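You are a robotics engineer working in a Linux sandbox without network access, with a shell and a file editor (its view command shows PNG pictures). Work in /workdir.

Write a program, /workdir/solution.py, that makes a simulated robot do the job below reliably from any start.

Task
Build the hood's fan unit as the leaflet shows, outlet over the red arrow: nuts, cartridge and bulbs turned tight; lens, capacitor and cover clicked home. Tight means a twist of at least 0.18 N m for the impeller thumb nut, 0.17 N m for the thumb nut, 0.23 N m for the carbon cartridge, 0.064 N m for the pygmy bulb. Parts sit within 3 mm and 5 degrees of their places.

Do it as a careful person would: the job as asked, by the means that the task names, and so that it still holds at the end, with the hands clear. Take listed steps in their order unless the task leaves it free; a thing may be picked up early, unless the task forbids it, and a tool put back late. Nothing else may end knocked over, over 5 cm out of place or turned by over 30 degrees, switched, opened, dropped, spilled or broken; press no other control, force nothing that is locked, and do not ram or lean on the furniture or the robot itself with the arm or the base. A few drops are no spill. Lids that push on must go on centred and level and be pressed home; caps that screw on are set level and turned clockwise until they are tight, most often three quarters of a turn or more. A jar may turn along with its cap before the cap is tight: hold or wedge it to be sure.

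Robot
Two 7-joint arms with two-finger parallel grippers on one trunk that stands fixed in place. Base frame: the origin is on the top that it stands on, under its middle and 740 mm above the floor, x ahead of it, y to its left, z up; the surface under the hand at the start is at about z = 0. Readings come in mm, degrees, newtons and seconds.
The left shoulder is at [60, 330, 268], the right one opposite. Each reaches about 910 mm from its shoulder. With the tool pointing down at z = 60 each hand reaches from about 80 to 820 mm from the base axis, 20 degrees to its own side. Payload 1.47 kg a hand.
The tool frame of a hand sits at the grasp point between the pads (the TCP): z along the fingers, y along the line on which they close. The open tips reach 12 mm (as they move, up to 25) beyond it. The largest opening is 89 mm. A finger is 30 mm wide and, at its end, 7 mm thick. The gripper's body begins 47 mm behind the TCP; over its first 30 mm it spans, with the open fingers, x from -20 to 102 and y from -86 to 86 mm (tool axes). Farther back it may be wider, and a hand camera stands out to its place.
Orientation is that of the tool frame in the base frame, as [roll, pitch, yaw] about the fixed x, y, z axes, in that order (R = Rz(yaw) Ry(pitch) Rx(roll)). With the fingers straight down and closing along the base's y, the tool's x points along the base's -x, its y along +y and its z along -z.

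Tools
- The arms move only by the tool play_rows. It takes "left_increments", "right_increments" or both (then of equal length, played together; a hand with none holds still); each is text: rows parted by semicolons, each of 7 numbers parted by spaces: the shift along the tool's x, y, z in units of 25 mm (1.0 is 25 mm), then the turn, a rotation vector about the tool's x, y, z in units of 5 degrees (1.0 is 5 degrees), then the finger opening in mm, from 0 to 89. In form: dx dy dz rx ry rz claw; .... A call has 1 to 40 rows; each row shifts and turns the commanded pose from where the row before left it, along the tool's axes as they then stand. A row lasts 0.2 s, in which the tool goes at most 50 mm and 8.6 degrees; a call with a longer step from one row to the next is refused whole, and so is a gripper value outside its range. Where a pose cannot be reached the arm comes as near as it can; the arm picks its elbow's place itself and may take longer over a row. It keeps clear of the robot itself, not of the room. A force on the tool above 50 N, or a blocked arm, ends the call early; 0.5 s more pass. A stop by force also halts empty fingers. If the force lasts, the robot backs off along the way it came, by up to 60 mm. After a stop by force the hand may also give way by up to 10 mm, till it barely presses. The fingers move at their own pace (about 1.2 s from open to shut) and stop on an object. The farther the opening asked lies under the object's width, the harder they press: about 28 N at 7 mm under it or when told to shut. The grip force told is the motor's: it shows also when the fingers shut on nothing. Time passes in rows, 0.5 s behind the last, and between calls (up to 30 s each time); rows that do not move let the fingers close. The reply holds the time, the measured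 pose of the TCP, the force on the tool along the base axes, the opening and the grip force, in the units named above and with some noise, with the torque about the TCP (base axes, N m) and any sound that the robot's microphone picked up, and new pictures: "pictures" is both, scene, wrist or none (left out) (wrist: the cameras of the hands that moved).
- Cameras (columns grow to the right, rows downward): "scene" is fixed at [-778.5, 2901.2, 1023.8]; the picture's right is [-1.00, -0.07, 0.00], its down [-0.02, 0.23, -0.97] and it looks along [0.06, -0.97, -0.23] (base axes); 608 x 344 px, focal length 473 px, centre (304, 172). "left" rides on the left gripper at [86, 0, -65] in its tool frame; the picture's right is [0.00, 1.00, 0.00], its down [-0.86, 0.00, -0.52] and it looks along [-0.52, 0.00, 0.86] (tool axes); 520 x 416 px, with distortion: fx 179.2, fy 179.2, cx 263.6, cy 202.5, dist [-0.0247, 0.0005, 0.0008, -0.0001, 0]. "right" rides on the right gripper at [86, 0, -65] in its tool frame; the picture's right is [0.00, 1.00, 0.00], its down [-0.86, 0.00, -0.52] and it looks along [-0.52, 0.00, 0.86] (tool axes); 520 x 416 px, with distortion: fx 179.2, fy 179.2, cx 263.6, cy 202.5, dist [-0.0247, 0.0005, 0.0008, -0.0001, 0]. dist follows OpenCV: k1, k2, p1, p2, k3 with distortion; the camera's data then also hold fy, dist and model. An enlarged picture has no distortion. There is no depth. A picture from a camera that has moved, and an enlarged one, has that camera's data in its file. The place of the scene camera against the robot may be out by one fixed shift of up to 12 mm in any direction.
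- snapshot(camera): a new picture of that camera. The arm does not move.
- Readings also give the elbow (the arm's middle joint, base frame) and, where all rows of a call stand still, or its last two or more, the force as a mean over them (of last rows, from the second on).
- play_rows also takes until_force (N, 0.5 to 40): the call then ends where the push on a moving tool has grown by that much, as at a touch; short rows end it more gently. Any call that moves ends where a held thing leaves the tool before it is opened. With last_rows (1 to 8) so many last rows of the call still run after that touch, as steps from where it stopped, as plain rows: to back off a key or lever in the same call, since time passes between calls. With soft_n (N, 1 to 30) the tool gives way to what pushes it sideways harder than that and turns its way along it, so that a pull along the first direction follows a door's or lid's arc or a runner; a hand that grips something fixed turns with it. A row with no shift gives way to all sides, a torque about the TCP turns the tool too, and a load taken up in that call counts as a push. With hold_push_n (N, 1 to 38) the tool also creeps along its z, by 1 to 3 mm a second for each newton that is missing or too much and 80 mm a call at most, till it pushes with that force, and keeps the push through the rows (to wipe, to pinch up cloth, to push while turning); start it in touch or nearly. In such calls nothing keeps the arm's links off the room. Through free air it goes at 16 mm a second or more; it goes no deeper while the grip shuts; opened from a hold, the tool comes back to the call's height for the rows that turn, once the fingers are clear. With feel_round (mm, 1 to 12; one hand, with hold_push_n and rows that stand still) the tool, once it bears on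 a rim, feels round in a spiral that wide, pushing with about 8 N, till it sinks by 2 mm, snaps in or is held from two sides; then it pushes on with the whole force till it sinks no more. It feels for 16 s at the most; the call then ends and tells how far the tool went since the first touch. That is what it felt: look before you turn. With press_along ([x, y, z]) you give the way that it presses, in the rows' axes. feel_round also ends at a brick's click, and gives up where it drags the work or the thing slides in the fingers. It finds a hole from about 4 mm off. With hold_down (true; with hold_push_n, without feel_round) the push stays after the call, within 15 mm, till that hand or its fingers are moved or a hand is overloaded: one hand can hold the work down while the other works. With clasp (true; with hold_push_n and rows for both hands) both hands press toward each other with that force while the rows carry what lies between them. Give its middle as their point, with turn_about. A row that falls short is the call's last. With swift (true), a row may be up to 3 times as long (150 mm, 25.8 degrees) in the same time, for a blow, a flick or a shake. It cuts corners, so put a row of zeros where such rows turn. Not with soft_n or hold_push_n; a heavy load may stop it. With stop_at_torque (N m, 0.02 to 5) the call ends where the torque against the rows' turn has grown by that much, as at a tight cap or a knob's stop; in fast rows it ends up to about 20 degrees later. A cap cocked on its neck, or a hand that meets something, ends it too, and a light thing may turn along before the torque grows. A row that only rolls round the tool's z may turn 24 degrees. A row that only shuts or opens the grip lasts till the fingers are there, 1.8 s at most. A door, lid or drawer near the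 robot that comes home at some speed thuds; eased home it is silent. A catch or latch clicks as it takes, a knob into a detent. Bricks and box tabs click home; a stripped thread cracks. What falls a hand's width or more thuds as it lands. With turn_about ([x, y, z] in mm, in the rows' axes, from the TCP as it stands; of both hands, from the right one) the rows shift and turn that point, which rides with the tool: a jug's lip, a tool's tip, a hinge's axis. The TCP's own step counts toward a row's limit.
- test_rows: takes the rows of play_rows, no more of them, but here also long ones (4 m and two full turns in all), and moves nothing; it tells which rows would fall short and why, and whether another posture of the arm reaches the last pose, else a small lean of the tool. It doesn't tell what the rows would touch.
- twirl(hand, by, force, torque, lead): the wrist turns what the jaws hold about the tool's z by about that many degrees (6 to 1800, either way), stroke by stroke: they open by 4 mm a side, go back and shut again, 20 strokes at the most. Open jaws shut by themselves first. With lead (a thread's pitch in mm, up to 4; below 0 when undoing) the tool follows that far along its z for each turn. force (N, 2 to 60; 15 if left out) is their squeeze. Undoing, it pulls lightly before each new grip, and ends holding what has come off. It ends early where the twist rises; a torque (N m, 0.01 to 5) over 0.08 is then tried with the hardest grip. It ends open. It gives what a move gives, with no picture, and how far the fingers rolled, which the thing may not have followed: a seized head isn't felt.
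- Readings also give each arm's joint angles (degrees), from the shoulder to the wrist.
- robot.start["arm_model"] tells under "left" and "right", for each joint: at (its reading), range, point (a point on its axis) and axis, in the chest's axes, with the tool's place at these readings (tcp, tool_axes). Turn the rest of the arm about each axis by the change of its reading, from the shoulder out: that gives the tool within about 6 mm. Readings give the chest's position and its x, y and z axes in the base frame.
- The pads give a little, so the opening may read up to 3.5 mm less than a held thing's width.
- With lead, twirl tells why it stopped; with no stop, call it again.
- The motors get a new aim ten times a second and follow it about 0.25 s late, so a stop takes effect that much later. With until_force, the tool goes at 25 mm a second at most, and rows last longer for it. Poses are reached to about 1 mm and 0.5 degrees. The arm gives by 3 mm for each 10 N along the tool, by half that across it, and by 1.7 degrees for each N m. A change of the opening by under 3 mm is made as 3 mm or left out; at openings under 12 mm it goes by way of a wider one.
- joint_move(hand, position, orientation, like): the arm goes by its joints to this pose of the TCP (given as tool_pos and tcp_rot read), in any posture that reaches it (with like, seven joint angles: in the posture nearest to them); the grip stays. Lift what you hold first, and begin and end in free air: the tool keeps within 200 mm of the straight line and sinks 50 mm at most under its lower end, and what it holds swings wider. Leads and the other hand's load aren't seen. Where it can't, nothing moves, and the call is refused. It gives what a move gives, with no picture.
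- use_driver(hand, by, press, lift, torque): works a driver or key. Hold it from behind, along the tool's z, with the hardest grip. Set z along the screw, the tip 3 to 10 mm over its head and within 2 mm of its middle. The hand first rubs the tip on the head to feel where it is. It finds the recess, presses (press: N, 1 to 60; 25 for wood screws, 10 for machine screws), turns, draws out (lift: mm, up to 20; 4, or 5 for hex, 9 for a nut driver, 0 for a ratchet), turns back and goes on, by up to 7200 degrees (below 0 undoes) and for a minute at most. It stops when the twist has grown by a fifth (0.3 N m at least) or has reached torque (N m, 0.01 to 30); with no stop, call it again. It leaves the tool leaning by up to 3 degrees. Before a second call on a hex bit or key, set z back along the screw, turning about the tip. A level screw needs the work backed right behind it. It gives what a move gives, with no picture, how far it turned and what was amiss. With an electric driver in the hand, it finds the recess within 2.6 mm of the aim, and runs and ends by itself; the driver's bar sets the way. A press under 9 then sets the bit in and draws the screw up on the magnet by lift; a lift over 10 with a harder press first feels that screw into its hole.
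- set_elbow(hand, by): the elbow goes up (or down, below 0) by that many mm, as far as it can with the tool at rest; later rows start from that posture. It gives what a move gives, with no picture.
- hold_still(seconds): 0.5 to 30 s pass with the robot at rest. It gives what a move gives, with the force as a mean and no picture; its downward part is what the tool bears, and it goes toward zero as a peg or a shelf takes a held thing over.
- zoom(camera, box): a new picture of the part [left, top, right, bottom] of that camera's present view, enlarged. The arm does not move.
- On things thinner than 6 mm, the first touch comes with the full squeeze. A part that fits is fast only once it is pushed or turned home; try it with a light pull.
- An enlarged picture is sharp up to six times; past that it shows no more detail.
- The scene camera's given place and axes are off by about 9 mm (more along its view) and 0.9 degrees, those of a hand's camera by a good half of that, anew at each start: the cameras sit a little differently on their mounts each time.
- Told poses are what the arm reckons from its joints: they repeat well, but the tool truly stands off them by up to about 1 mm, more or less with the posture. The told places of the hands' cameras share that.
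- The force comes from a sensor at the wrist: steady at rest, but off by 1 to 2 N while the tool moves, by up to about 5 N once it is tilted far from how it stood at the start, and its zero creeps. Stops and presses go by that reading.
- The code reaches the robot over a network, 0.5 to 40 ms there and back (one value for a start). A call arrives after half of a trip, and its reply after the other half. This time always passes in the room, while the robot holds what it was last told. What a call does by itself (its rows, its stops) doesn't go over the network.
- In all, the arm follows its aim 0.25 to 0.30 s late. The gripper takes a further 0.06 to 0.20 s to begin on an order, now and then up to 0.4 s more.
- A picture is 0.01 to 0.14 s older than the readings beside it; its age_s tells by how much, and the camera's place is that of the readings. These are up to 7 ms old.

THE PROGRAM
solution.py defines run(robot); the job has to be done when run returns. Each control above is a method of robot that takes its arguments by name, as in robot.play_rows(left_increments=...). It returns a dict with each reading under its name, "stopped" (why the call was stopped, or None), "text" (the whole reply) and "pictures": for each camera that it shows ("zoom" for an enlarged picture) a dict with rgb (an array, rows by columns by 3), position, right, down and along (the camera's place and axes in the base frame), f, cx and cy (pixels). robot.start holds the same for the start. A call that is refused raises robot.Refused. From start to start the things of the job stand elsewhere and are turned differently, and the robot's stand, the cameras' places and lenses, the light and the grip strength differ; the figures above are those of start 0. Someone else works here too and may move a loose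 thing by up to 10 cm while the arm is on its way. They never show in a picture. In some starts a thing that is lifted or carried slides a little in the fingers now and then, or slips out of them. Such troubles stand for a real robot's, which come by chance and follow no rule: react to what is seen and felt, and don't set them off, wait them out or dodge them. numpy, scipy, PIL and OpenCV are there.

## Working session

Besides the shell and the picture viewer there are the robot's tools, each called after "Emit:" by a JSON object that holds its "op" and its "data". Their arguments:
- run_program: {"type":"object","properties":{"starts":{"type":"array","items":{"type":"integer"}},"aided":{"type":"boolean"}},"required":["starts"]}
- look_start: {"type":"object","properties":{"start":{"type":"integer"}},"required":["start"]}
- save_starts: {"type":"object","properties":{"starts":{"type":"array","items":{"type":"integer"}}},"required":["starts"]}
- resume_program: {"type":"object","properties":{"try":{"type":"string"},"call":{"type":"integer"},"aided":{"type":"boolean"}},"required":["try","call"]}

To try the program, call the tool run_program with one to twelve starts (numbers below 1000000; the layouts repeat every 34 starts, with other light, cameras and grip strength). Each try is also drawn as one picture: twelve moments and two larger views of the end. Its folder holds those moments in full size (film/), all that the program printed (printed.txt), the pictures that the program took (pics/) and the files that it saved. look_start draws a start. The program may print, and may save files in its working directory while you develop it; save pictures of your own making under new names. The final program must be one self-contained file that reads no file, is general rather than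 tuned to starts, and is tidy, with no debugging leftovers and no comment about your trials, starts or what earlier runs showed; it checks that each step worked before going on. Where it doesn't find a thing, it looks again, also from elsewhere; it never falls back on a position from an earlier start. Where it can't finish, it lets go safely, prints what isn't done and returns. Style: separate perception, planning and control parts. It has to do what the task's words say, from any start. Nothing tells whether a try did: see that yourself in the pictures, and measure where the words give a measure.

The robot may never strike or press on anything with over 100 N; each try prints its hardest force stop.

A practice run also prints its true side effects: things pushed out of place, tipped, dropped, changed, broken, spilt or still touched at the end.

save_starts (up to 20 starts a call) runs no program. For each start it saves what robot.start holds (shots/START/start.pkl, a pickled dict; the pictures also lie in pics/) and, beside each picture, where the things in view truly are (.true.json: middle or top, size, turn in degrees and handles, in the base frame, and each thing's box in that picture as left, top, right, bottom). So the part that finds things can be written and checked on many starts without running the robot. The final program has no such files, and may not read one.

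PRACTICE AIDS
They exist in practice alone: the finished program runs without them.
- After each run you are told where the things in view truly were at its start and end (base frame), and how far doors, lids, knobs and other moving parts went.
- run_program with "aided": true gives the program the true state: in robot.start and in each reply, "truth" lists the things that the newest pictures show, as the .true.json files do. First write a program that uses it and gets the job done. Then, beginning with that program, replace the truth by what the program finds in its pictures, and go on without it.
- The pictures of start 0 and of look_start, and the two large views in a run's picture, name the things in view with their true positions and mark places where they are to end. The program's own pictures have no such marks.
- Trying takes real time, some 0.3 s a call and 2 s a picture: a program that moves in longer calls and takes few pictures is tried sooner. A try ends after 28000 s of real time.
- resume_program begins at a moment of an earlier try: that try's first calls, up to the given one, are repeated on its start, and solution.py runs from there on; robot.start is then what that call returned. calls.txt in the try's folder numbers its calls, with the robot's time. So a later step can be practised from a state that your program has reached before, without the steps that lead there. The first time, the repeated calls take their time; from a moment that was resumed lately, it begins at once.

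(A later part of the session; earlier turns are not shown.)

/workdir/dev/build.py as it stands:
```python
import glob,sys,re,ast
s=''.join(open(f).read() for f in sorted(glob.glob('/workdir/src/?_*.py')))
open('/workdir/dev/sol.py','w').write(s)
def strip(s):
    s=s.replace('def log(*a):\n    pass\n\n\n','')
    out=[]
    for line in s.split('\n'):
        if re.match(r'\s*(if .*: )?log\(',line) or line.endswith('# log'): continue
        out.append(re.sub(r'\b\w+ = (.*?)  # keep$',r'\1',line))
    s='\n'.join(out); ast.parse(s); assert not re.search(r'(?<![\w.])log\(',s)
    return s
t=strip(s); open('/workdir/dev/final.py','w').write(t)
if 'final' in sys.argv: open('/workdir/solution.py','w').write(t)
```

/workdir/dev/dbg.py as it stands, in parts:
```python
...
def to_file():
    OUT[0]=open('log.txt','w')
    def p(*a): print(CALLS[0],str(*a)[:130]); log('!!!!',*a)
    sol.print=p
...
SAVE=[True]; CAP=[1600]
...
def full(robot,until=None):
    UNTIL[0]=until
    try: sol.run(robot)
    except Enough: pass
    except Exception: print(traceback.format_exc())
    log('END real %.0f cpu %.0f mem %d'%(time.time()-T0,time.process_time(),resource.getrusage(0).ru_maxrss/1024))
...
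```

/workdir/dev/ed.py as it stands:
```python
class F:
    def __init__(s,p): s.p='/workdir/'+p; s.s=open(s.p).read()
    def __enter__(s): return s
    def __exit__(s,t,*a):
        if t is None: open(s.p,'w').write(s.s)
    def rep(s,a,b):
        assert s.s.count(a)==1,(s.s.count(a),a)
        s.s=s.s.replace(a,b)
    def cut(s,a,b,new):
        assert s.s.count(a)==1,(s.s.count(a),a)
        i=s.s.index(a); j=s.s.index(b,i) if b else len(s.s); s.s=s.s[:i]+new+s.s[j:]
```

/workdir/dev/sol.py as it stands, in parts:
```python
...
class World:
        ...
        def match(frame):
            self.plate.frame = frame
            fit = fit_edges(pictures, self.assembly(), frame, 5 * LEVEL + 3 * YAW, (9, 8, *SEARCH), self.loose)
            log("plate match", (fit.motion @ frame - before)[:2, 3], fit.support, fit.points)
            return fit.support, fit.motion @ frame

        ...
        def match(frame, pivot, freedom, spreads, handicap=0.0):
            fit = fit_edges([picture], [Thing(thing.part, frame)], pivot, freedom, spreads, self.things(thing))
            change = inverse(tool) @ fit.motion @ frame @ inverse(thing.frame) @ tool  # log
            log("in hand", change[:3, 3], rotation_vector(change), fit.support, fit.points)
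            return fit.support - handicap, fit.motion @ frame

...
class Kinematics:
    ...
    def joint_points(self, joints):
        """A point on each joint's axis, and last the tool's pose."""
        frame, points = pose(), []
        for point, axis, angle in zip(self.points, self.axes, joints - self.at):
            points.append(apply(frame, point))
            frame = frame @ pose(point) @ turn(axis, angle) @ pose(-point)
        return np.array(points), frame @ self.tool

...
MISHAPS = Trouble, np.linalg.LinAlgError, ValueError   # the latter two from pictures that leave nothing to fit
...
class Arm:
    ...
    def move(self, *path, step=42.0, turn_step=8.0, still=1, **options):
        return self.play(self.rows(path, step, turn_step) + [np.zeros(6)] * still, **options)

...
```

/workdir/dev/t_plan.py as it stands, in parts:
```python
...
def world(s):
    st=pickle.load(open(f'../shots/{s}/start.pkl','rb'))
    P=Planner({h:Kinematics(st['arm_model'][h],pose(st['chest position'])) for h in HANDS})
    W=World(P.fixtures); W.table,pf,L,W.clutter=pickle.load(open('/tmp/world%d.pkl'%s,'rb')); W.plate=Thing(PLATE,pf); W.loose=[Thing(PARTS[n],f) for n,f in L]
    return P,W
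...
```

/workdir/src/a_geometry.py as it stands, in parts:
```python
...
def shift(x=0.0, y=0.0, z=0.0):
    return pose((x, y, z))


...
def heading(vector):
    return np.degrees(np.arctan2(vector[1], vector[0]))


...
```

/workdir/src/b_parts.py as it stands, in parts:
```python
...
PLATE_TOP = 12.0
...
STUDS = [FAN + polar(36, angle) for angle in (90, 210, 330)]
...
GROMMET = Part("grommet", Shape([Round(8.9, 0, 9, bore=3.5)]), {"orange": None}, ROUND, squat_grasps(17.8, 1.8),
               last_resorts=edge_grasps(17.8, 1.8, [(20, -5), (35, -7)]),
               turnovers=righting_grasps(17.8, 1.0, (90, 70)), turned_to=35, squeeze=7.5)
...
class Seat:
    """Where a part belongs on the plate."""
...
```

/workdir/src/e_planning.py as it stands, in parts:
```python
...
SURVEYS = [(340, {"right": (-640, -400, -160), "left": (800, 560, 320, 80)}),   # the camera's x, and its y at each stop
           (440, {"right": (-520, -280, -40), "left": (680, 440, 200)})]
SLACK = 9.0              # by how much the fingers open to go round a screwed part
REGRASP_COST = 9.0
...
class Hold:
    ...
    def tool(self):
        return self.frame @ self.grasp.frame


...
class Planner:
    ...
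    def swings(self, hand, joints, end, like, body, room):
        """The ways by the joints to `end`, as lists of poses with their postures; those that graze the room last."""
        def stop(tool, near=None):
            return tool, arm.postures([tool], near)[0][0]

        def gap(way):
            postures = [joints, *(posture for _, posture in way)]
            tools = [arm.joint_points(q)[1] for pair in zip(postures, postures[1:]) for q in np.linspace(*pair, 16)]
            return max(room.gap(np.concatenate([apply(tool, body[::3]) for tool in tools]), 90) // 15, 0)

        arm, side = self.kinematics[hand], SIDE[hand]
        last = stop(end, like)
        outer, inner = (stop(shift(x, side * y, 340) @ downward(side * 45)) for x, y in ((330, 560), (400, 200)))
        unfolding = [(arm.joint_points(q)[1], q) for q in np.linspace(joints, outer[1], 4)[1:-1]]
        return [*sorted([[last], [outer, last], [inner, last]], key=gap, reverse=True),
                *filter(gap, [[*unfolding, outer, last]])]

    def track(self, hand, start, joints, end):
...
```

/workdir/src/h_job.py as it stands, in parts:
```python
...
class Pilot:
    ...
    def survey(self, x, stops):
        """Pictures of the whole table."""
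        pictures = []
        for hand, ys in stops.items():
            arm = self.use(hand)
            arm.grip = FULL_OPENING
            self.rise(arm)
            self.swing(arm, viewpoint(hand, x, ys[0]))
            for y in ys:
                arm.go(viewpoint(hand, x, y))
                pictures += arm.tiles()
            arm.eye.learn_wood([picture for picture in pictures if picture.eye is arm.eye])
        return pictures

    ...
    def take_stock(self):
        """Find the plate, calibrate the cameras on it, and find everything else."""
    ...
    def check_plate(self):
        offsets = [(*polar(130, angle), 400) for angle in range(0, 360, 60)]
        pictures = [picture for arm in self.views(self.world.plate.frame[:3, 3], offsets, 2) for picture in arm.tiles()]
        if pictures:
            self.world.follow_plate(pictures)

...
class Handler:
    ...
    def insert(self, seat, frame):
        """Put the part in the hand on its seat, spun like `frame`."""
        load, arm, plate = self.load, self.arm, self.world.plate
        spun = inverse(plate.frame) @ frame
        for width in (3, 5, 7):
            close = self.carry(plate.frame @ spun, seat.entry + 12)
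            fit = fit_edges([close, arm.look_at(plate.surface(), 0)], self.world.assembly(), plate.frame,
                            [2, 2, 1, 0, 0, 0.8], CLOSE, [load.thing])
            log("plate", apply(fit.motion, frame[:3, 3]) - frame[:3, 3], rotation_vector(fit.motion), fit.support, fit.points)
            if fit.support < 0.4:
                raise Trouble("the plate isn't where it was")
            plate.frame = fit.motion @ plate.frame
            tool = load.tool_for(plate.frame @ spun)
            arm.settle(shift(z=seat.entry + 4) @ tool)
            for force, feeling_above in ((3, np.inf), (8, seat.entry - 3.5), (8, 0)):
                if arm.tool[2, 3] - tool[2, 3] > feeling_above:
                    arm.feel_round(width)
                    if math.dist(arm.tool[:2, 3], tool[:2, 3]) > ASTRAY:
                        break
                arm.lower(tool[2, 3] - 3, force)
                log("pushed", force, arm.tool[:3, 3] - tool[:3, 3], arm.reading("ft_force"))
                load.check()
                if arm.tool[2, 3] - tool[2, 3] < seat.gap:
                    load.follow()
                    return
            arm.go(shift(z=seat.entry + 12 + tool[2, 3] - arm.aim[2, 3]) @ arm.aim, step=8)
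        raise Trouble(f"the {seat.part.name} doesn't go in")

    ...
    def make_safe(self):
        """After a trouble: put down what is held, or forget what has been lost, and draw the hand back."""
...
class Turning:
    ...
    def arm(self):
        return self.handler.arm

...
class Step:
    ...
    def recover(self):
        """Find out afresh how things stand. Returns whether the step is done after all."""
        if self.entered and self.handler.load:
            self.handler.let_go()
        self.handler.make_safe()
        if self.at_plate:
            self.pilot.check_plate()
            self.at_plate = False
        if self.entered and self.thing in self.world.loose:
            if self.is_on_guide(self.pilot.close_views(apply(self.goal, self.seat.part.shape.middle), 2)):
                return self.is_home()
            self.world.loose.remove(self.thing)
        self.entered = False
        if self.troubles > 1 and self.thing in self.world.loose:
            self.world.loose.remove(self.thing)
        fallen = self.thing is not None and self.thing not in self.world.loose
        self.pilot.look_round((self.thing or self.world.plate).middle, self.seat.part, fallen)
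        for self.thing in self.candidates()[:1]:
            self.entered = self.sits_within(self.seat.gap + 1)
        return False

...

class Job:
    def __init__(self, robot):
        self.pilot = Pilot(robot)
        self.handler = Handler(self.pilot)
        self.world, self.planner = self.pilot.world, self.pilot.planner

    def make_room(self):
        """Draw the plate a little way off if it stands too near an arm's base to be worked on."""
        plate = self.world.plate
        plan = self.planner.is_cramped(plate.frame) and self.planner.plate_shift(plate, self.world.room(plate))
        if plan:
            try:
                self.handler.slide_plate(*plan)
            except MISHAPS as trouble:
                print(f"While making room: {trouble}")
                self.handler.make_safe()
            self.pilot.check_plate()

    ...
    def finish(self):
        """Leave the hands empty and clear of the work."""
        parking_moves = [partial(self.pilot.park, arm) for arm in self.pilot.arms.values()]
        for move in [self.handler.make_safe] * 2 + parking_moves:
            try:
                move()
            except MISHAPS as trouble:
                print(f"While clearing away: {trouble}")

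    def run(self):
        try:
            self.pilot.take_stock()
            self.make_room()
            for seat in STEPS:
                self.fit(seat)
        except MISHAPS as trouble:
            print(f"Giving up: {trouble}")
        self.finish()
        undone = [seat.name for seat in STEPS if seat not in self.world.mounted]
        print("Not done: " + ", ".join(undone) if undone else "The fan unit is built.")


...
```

```bash
cd /workdir; cat > dev/t_push.py <<'EOF'
import glob,re,collections
import numpy as np
rows=[]
for f in sorted(glob.glob('runs/05[156]*/log.txt')):
    seat=None; seq=[]
    for l in open(f):
        m=re.match(r'\[(\d+) (\d+)\] == (.*?) (left|right)',l)
        if m: seat=m.group(3)
        m=re.match(r'\[(\d+) (\d+)\] pushed (\d) \[(.*?)\]',l)
        if m: seq.append((int(m.group(3)),int(m.group(2)),np.array(m.group(4).split(),float)))
        elif seq and 'STOPPED' not in l and 'HEARD' not in l:
            rows.append((f[5:-8],seat,seq)); seq=[]
c=collections.Counter((s.rstrip(' 123'),len(q)) for f,s,q in rows); print(sorted(c.items()))
for f,s,q in rows:
    if s.startswith('grommet') and len(q)>1: print(f,s,' | '.join('%d t%d %s'%(a,t,v.round(1)) for a,t,v in q))
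EOF
python dev/t_push.py | cut -c1-900 | head -70
```

```text
[(('bulb', 1), 55), (('bulb', 2), 13), (('capacitor', 1), 26), (('capacitor', 2), 8), (('capacitor', 3), 2), (('cartridge', 1), 28), (('cartridge', 2), 6), (('cover', 1), 18), (('cover', 2), 14), (('cover', 3), 2), (('grommet', 1), 19), (('grommet', 2), 88), (('guard', 1), 30), (('guard', 2), 3), (('guard', 3), 1), (('housing', 1), 19), (('housing', 2), 11), (('housing', 3), 7), (('impeller', 1), 26), (('impeller', 2), 8), (('impeller nut', 1), 12), (('impeller nut', 2), 22), (('lens', 1), 28), (('lens', 2), 7), (('motor', 1), 19), (('motor', 2), 15), (('thumb nut', 1), 34), (('thumb nut', 2), 34), (('thumb nut', 3), 1)]
051_start340 grommet 1 3 t181 [ 0.1  0.2 19.2] | 8 t187 [ 0.5  0.5 13. ]
051_start340 grommet 2 3 t246 [ 0.1 -0.2 18.6] | 8 t254 [ 0.4  0.6 12.6]
051_start340 grommet 3 3 t322 [-0.1  0.6 18.1] | 8 t328 [ 1.4  1.8 -2.1]
051_start341 grommet 1 3 t131 [-0.9 -0.4 19.6] | 8 t135 [ 1.1 -1.4  0.2]
051_start341 grommet 2 3 t173 [ 0.2 -0.7 18.2] | 8 t177 [-0.7 -1.8 -2.2]
051_start341 grommet 3 3 t207 [ 0.3  0.  18.9] | 8 t211 [-0.3  1.7 -0.8]
051_start342 grommet 1 3 t121 [ 0.3 -0.5 18.3] | 8 t126 [-0.5  1.  -0.8]
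051_start342 grommet 2 3 t155 [-0.5 -0.1 19.4] | 8 t159 [-0.2 -1.2 -0.5]
051_start342 grommet 3 3 t197 [-0.5  0.3 18.1] | 8 t203 [-1.7  1.5 -1.2]
051_start343 grommet 1 3 t130 [ 0.2  0.9 18.6] | 8 t138 [-2.3  1.1 -2.2]
051_start343 grommet 2 3 t165 [ 0.5 -0.2 18.8] | 8 t170 [-0.1 -1.2 -0.8]
051_start343 grommet 3 3 t198 [-1.1 -0.1 17.8] | 8 t202 [-1.9  0.5 -1. ]
051_start344 grommet 1 3 t125 [ 0.4  0.3 19.4] | 8 t131 [ 0.8  1.2 -0.2]
051_start344 grommet 2 3 t153 [ 0.3 -0.5 17.9] | 8 t167 [ 2.5  2.  -2.9]
051_start344 grommet 3 3 t208 [-0.   0.7 19.7] | 8 t218 [-1.2 -1.7 -0.3]
051_start345 grommet 1 3 t125 [-0.1  0.1 18.6] | 8 t130 [ 1.8  0.2 -1.2]
051_start345 grommet 2 3 t155 [ 0.2 -0.3 18.6] | 8 t159 [-0.3 -1.   7.2]
051_start345 grommet 3 3 t431 [-0.1  0.  18. ] | 8 t450 [-0.7  0.5 -1.3]
051_start346 grommet 1 3 t122 [-0.5 -0.2 19.7] | 8 t129 [-1.4  1.8 -0.9]
051_start346 grommet 2 3 t169 [ 0.   0.3 19.4] | 8 t175 [-0.9 -0.5  0.2]
051_start346 grommet 3 3 t210 [-0.1 -0.1 18.9] | 8 t214 [-0.5  0.1 -0.4]
051_start347 grommet 2 3 t260 [-0.3  0.3 19. ] | 8 t266 [ 0.4 -0.5 -0.5]
051_start347 grommet 3 3 t293 [ 0.   0.5 16.9] | 8 t298 [-1.2  1.7 -2.4]
051_start348 grommet 1 3 t124 [-0.1  0.4 18.8] | 8 t128 [-0.   2.  -0.6]
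051_start348 grommet 2 3 t162 [ 0.4  0.7 20. ] | 8 t170 [ 0.  -1.8 -0.4]
051_start348 grommet 3 3 t196 [ 0.6  0.4 19.4] | 8 t203 [-1.3 -0.4 -0.2]
051_start363 grommet 2 3 t203 [-0.3 -0.2 18.4] | 8 t209 [-1.3  0.9 11.2]
051_start367 grommet 1 3 t128 [ 0.6 -0.5 18.7] | 8 t138 [-1.4 -0.3 -2.8]
051_start367 grommet 2 3 t162 [ 0.6 -0.1 18.6] | 8 t166 [-0.1 -1.6 -1.1]
051_start367 grommet 3 3 t199 [ 0.   0.5 19.6] | 8 t207 [ 1.7 -2.1 -1. ]
051_start372 grommet 2 3 t233 [-0.8  0.  19.6] | 8 t241 [ 0.8  1.6 -0. ]
051_start372 grommet 3 3 t281 [ 0.7 -1.  19.4] | 8 t288 [-1.4 -0.4 -0.8]
055_start349 grommet 1 3 t132 [ 0.8  0.  19. ] | 8 t143 [ 1.5 -0.8  0.6]
055_start349 grommet 2 3 t167 [-0.6 -0.3 20. ] | 8 t173 [-0.2  1.1 -0.2]
055_start349 grommet 3 3 t196 [ 0.2 -0.1 22.9] | 8 t210 [-1.  -1.6  2.6]
055_start350 grommet 2 3 t151 [ 0.2 -0.2 19.6] | 8 t157 [-0.8  1.8 -0.3]
055_start351 grommet 1 3 t112 [ 0.  -0.4 19.1] | 8 t118 [-0.9 -0.6 -0.6]
055_start351 grommet 2 3 t155 [ 1.  -0.2 18.6] | 8 t166 [-1.6  0.2 -1.2]
055_start351 grommet 3 3 t205 [ 0.9 -0.6 19.3] | 8 t212 [-0.8  0.9 -0.8]
055_start352 grommet 1 3 t137 [ 0.4 -0.8 17.1] | 8 t152 [ 3.7  0.3 -2.8]
055_start352 grommet 2 3 t181 [ 0.1  0.1 17.6] | 8 t189 [-3.8  4.1 -3. ]
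055_start352 grommet 3 3 t219 [ 0.2  0.1 17.4] | 8 t226 [-1.5  3.2 -2.4]
055_start353 grommet 2 3 t195 [ 0.3 -0.1 19.8] | 8 t199 [-0.2  1.  -0.2]
055_start353 grommet 3 3 t223 [ 0.6  0.2 18.8] | 8 t232 [ 0.2  1.8 -1.4]
055_start354 grommet 1 3 t131 [ 0.7  0.6 19.2] | 8 t138 [-0.3  1.  -0.8]
055_start354 grommet 2 3 t172 [-0.3 -0.5 18. ] | 8 t177 [-1.7 -1.  -1.6]
055_start354 grommet 3 3 t208 [-0.5  0.4 18.6] | 8 t214 [-0.3  2.  -1.2]
055_start355 grommet 1 3 t128 [ 0.7 -0.2 17.2] | 8 t139 [-1.3  1.8 10.4]
055_start355 grommet 2 3 t187 [ 0.1 -0.3 18. ] | 8 t192 [-0.4  0.3 -1.4]
055_start355 grommet 3 3 t218 [ 0.2  0.1 18.5] | 8 t225 [ 0.4 -1.1 -0.2]
055_start356 grommet 1 3 t118 [ 0.8 -0.3 14.2] | 8 t120 [ 0.5  0.3 -0. ]
055_start356 grommet 2 3 t149 [-0.   0.8 19.1] | 8 t169 [0.3 1.1 0.1]
055_start356 grommet 3 3 t209 [-0.7  0.4 18.8] | 8 t214 [-0.7  0.8 -0.5]
055_start357 grommet 1 3 t125 [ 0.   0.3 19.3] | 8 t130 [-1.   0.4 -0.8]
055_start358 grommet 1 3 t247 [ 0.6 -0.4 18.8] | 8 t260 [ 0.4 -2.2 -1.8]
055_start358 grommet 2 3 t296 [-0.2  0.3 18.6] | 8 t301 [-1.6  0.2  9.4]
055_start358 grommet 3 3 t348 [ 0.4  0.1 14.3] | 8 t350 [ 0.6 -0.1 -0.4]
055_start359 grommet 2 3 t249 [ 0.   0.4 18.1] | 8 t260 [ 0.9  1.5 -0.7]
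055_start360 grommet 1 3 t117 [-0.6 -0.2 18.4] | 8 t122 [-1.1 -0.9 -1.3]
055_start360 grommet 3 3 t178 [-0.2  0.4 19. ] | 8 t182 [-1.   0.  -0.4]
056_start361 grommet 1 3 t135 [ 0.2  0.7 18.8] | 8 t140 [ 0.1  0.4 -0.9]
056_start361 grommet 2 3 t195 [-0.   1.  19.3] | 8 t208 [ 3.6  1.8 -0.8]
056_start361 grommet 3 3 t249 [ 0.1  0.6 19.1] | 8 t257 [ 0.1 -0.3 -0.1]
056_start362 grommet 1 3 t130 [-0.6  0.4 19.2] | 8 t138 [ 0.9  1.4 -0.8]
056_start362 grommet 2 3 t227 [ 0.3  0.  19.3] | 8 t234 [ 0.4 -1.  -0.3]
056_start362 grommet 3 3 t259 [ 0.5  0.1 19.5] | 8 t278 [ 0.5 -0.4  0.4]
056_start364 grommet 1 3 t251 [ 1.2 -0.6 18.4] | 8 t258 [-0.9  1.6 -1.3]
056_start364 grommet 2 3 t284 [ 0.1 -0.2 17.4] | 8 t292 [1.9 1.7 3.4]
056_start365 grommet 2 3 t186 [ 0.3  0.  19.7] | 8 t197 [-2.7  1.4 -1.3]
```

```bash
cd /workdir; cp -r src src_bak_056; sed -n 268,296p src/b_parts.py; grep -n "def find_plate" -A32 src/c_perception.py; grep -n "def fit_mount" -A30 src/c_perception.py; grep -n "def review" -A28 src/c_perception.py; sed -n 90,130p dev/dbg.py
```

```text
@dataclass(frozen=True)
class Thread:
    twist: float   # N m that make it tight
    pitch: float
    pace: float    # degrees a row while it runs free
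    snug: float    # N m at which it no longer does
    step: float    # degrees at a time from there on


@dataclass(eq=False)
class Seat:
    """Where a part belongs on the plate."""
    name: str
    part: Part
    frame: np.ndarray      # in the plate's frame
    entry: float           # how far above it the part first meets its guide
    gap: float = 2.6       # how far above it the part may be let go, to sink or be turned or pressed home
    thread: Thread = None
    push: float = 0.0      # the force that presses it home
    clicks: bool = False


NUT = partial(Thread, pitch=1.0, pace=23.5, snug=0.11, step=5.0)
SNAP = {"push": 30.0, "clicks": True}

STEPS = [
    *[Seat(f"grommet {i + 1}", GROMMET, shift(*at, PLATE_TOP), 20, 13.5, push=8.0) for i, at in enumerate(STUDS)],
    Seat("motor", MOTOR, shift(*FAN, 21), 11),
    Seat("impeller", IMPELLER, shift(*FAN, 60.3), 21, 9.0),
476:    def find_plate(self, pictures):
477-        self.table = Chart(pictures, self.table).wooden_top()
478-        found = sightings(Chart(pictures, self.table, self.table + [[150], [-150]]), PLATE)
479-        log("plate sighted", [(round(m, 2), t.middle.round()) for m, t in found[:2]])
480-        self.plate = found[0][1] if found else None
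481-
482-    def fit_mount(self, close, distant):
483-        """Fit a camera's mount and the plate to each other. Returns whether they fit well.
484-
485-        The close pictures share one axis, so it takes the distant ones to tell how both are turned about it.
486-        """
487-        plate = self.plate
488-        for pictures, freedom, spreads in ((close + distant, 7 * LEVEL + 3 * YAW, (10, 10, 8, 8, *COARSE)),
489-                                           (close, [3, 3, 0, 0.1, 0.1, 0], CLOSE)):
490-            fit = fit_edges(pictures, [plate], plate.frame, freedom, spreads, mount_freedom=MOUNT_FREEDOM)
491-            plate.frame = fit.motion @ plate.frame
492-            log("mount", close[0].eye.mount[:3, 3], rotation_vector(close[0].eye.mount), fit.support, plate.frame[:3, 3], heading(plate.frame[:2, 0]))
493-        return fit.support > 0.5
494-
495-    def follow_plate(self, pictures):
496-        """Search for the plate if it isn't seen in its place, and take over its pose if it has moved."""
497-        def match(frame):
498-            self.plate.frame = frame
499-            fit = fit_edges(pictures, self.assembly(), frame, 5 * LEVEL + 3 * YAW, (9, 8, *SEARCH), self.loose)
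500-            log("plate match", (fit.motion @ frame - before)[:2, 3], fit.support, fit.points)
501-            return fit.support, fit.motion @ frame
502-
503-        before = self.plate.frame
504-        matches = [match(before)]
505-        if matches[0][0] < 0.6:
506-            chart = Chart(pictures, self.table, before[:2, 3] + [[-130], [130]])
507-            matches += [match(thing.frame) for _, thing in sightings(chart, PLATE)[:3]]
508-        support, frame = max(matches, key=lambda entry: entry[0])
482:    def fit_mount(self, close, distant):
483-        """Fit a camera's mount and the plate to each other. Returns whether they fit well.
484-
485-        The close pictures share one axis, so it takes the distant ones to tell how both are turned about it.
486-        """
487-        plate = self.plate
488-        for pictures, freedom, spreads in ((close + distant, 7 * LEVEL + 3 * YAW, (10, 10, 8, 8, *COARSE)),
489-                                           (close, [3, 3, 0, 0.1, 0.1, 0], CLOSE)):
490-            fit = fit_edges(pictures, [plate], plate.frame, freedom, spreads, mount_freedom=MOUNT_FREEDOM)
491-            plate.frame = fit.motion @ plate.frame
492-            log("mount", close[0].eye.mount[:3, 3], rotation_vector(close[0].eye.mount), fit.support, plate.frame[:3, 3], heading(plate.frame[:2, 0]))
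493-        return fit.support > 0.5
494-
495-    def follow_plate(self, pictures):
496-        """Search for the plate if it isn't seen in its place, and take over its pose if it has moved."""
497-        def match(frame):
498-            self.plate.frame = frame
499-            fit = fit_edges(pictures, self.assembly(), frame, 5 * LEVEL + 3 * YAW, (9, 8, *SEARCH), self.loose)
500-            log("plate match", (fit.motion @ frame - before)[:2, 3], fit.support, fit.points)
501-            return fit.support, fit.motion @ frame
502-
503-        before = self.plate.frame
504-        matches = [match(before)]
505-        if matches[0][0] < 0.6:
506-            chart = Chart(pictures, self.table, before[:2, 3] + [[-130], [130]])
507-            matches += [match(thing.frame) for _, thing in sightings(chart, PLATE)[:3]]
508-        support, frame = max(matches, key=lambda entry: entry[0])
509-        moved = np.linalg.norm(apply(frame, PLATE.shape.surface) - apply(before, PLATE.shape.surface), axis=1).max()
510-        self.plate.frame = frame if support > 0.45 and moved > 3.5 else before
511-
512-    def find_on_guide(self, pictures, thing, seat):
564:    def review(self, pictures, place=None):
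565-        """Forget the things that have gone, and search for those that are missing: round a place, or everywhere."""
566-        middle, reach = (self.plate.middle, WORK_AREA) if place is None else (place, NEIGHBOURHOOD)
567-        for thing in [thing for thing in self.loose if np.abs(thing.middle - middle)[:2].max() < reach]:
568-            if self.confirm(pictures, thing, 4, SEARCH) is False:
569-                self.loose.remove(thing)
570-        chart = Chart(pictures, self.table, middle[:2] + [[-reach], [reach]])
571-        chart.add(self.things())
572-        for group in STOCK:
573-            missing, found = self.missing(), []
574-            seen = [entry for part in group if part in missing for entry in sightings(chart, part, missing[part])]
575-            log("sighted", [(t.part.name, round(float(m), 2), *t.middle[:2].round().tolist()) for m, t in seen if m > 0.2])
576-            for merit, thing in sorted(seen, key=lambda entry: -entry[0]):
577-                if (merit > CONVINCING and thing.part in self.missing()
578-                        and not any(overlap(thing, other) for other in found)):
579-                    found.append(thing)
580-                    self.loose.append(thing)
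581-            chart.add(found)
582-        if place is None:
583-            self.clutter = self.unexplained(chart)
584-
585-    def leads(self, pictures, part, place, reach):
586-        """Where round a place a fallen part may lie, any way up and on anything: for each likely spot, its trials."""
587-        others, trials, leads = self.things(), [], []
588-        for floor, overhang in (*((floor, 0.0) for floor in FLOORS), (0.0, OVERHANG)):
589-            chart = Chart(pictures, self.table + [[-overhang], [overhang]], place[:2] + [[-reach], [reach]], floor)
590-            chart.add(others)
591-            for rest in range(len(part.spills)):
592-                frames = [frame for _, frame in chart.guesses(part, rest, 6)]
sol.Job.fit=jfit
def full(robot,until=None):
    UNTIL[0]=until
    try: sol.run(robot)
    except Enough: pass
    except Exception: print(traceback.format_exc())
    log('END real %.0f cpu %.0f mem %d'%(time.time()-T0,time.process_time(),resource.getrusage(0).ru_maxrss/1024))
def resume(robot,run,call,until=None):
    UNTIL[0]=until
    job=restore(robot,run,call); job.pilot.take_stock=lambda:None
    _s=save
    try:
        sol.Pilot.take_stock=lambda self:None; sol.Job.make_room=lambda self:None; del job.pilot.take_stock
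        job.run()
    except Enough: pass
    except Exception: print(traceback.format_exc())
    log('END real %.0f cpu %.0f mem %d'%(time.time()-T0,time.process_time(),resource.getrusage(0).ru_maxrss/1024))
```

```bash
cd /workdir; cat > /tmp/e1.py <<'EOF'
import sys; sys.path.insert(0,'dev')
from ed import F
with F('src/e_planning.py') as f:
    f.rep('''        return [*sorted([[last], [outer, last], [inner, last]], key=gap, reverse=True),
                *filter(gap, [[*unfolding, outer, last]])]
''','''        ways = [[outer, last], [inner, last]]
        bearings = [heading(tool[:2, 3] - arm.shoulder[:2]) for tool in (arm.joint_points(joints)[1], end)]
        ways.insert(0 if np.ptp(bearings) < WIDEST_SWING else 1, [last])
        return [*sorted(ways, key=gap, reverse=True), *filter(gap, [[*unfolding, outer, last]])]
''')
    f.rep('''SLACK = 9.0 ''','''WIDEST_SWING = 150.0     # degrees round an arm's base; a wider one would take the hand close by the arm itself
SLACK = 9.0 ''')
with F('src/b_parts.py') as f:
    f.rep('''    clicks: bool = False
''','''    clicks: bool = False
    mouth: float = 3.5     # how far past the entry a part that meets resistance is surely on its guide
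''')
    f.rep('''    *[Seat(f"grommet {i + 1}", GROMMET, shift(*at, PLATE_TOP), 20, 13.5, push=8.0) for i, at in enumerate(STUDS)],
''','''    *[Seat(f"grommet {i + 1}", GROMMET, shift(*at, PLATE_TOP), 20, 13.5, push=8.0, mouth=1.2)
      for i, at in enumerate(STUDS)],
''')
with F('src/h_job.py') as f:
    f.rep("(8, seat.entry - 3.5)","(8, seat.entry - seat.mouth)")
    f.rep('''        pictures = []
        for x, stops in SURVEYS:
            pictures += self.survey(x, stops)
            if self.world.plate is None:
''','''        pictures, self.world.plate = [], None
        for x, stops in SURVEYS:
            pictures += self.survey(x, stops)
            if self.world.plate is None:
''')
    f.rep('''class Job:
''','''def persist(action, tries=3):
    """Do something, and start it anew after a trouble."""
    for _ in range(tries - 1):
        try:
            return action()
        except MISHAPS as trouble:
            print(f"Trying again: {trouble}")
    return action()


class Job:
''')
    f.rep('''                self.handler.make_safe()
            self.pilot.check_plate()
''','''                self.handler.make_safe()
            persist(self.pilot.check_plate)
''')
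    f.rep("            self.pilot.take_stock()\n","            persist(self.pilot.take_stock)\n")
    f.rep('''        for move in [self.handler.make_safe] * 2 + parking_moves:
            try:
                move()
''','''        for move in [self.handler.make_safe, *parking_moves]:
            try:
                persist(move)
''')
EOF
python /tmp/e1.py && python dev/build.py && python dev/undef.py; grep -n "def heading" -A4 src/a_geometry.py; grep -n "self.plate\b" src/c_perception.py | head -30; OMP_NUM_THREADS=1 timeout 100 python dev/t_369.py | grep way
cat > solution.py <<'EOF'
import sys
sys.path.insert(0,'/workdir/dev')
from dbg import *
def run(robot):
    SAVE[0]=False; to_file(); full(robot,'motor')
EOF
```

```text
unused local edges rims
unused local edges kinds
unused local hand_shape slab
unused local hand_shape finger
unused local hand_shape linkage
unused local hand_shape side
unused local pinch tool
unused local fit_edges gradient
unused local review missing
unused local leads spot
unused local free_spots score
unused local resting_place key
unused local plate_shift after
unused local turnings grasp
unused local lookouts eye
unused local clear_above aside
unused local routes lower
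unused local tiles step
unused local carrying_height track
unused local withdraw away
unused local is_on_guide guide
unused globals ['run']
unused methods []
unread attrs []
unread fields []
unknown attrs []
long lines []
78:def heading(vector):
79-    return np.degrees(np.arctan2(vector[1], vector[0]))
80-
81-
82-def angle_between(a, b):
452:        self.plate, self.loose, self.clutter = None, [], np.empty((0, 3))
456:        mounted = [Thing(seat.part, self.plate.frame @ frame) for seat, frame in self.mounted.items()]
457:        return [self.plate, *mounted] if self.plate else []
461:        spin = heading(thing.frame[:2, 0]) - heading((self.plate.frame @ seat.frame)[:2, 0])
480:        self.plate = found[0][1] if found else None
487:        plate = self.plate
498:            self.plate.frame = frame
503:        before = self.plate.frame
510:        self.plate.frame = frame if support > 0.45 and moved > 3.5 else before
514:        goal, best = self.plate.frame @ seat.frame, (0.0, None)
566:        middle, reach = (self.plate.middle, WORK_AREA) if place is None else (place, NEIGHBOURHOOD)
way [(array([330., 560., 340.]), array([-39., -24.,  -1., 122.,  -0.,  82.,   5.])), (array([-410.,  600.,  340.]), array([-151.,   13.,    1.,   82.,   -0.,   85.,    0.]))]
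way [(array([-410.,  600.,  340.]), array([-151.,   13.,    1.,   82.,   -0.,   85.,    0.]))]
way [(array([400., 200., 340.]), array([ 18., -22.,   2., 120.,   1.,  82.,  65.])), (array([-410.,  600.,  340.]), array([-151.,   13.,    1.,   82.,   -0.,   85.,    0.]))]
way [(array([488., 180., 329.]), array([ 15.,  -5.,   4., 106.,  -1.,  79., -85.])), (array([457., 404., 339.]), array([-12., -15.,   2., 114.,  -0.,  81., -40.])), (array([330., 560., 340.]), array([-39., -24.,  -1., 122.,  -0.,  82.,   5.])), (array([-410.,  600.,  340.]), array([-151.,   13.,    1.,   82.,   -0.,   85.,    0.]))]
```

```bash
cd /workdir; python - <<'EOF'
import sys; sys.path.insert(0,'dev')
from ed import F
with F('src/h_job.py') as f:
    f.rep('''                print(f"While making room: {trouble}")
                self.handler.make_safe()
''','''                print(f"While making room: {trouble}")
                persist(self.handler.make_safe)
''')
EOF
python dev/build.py
```

```text
(no output)
```

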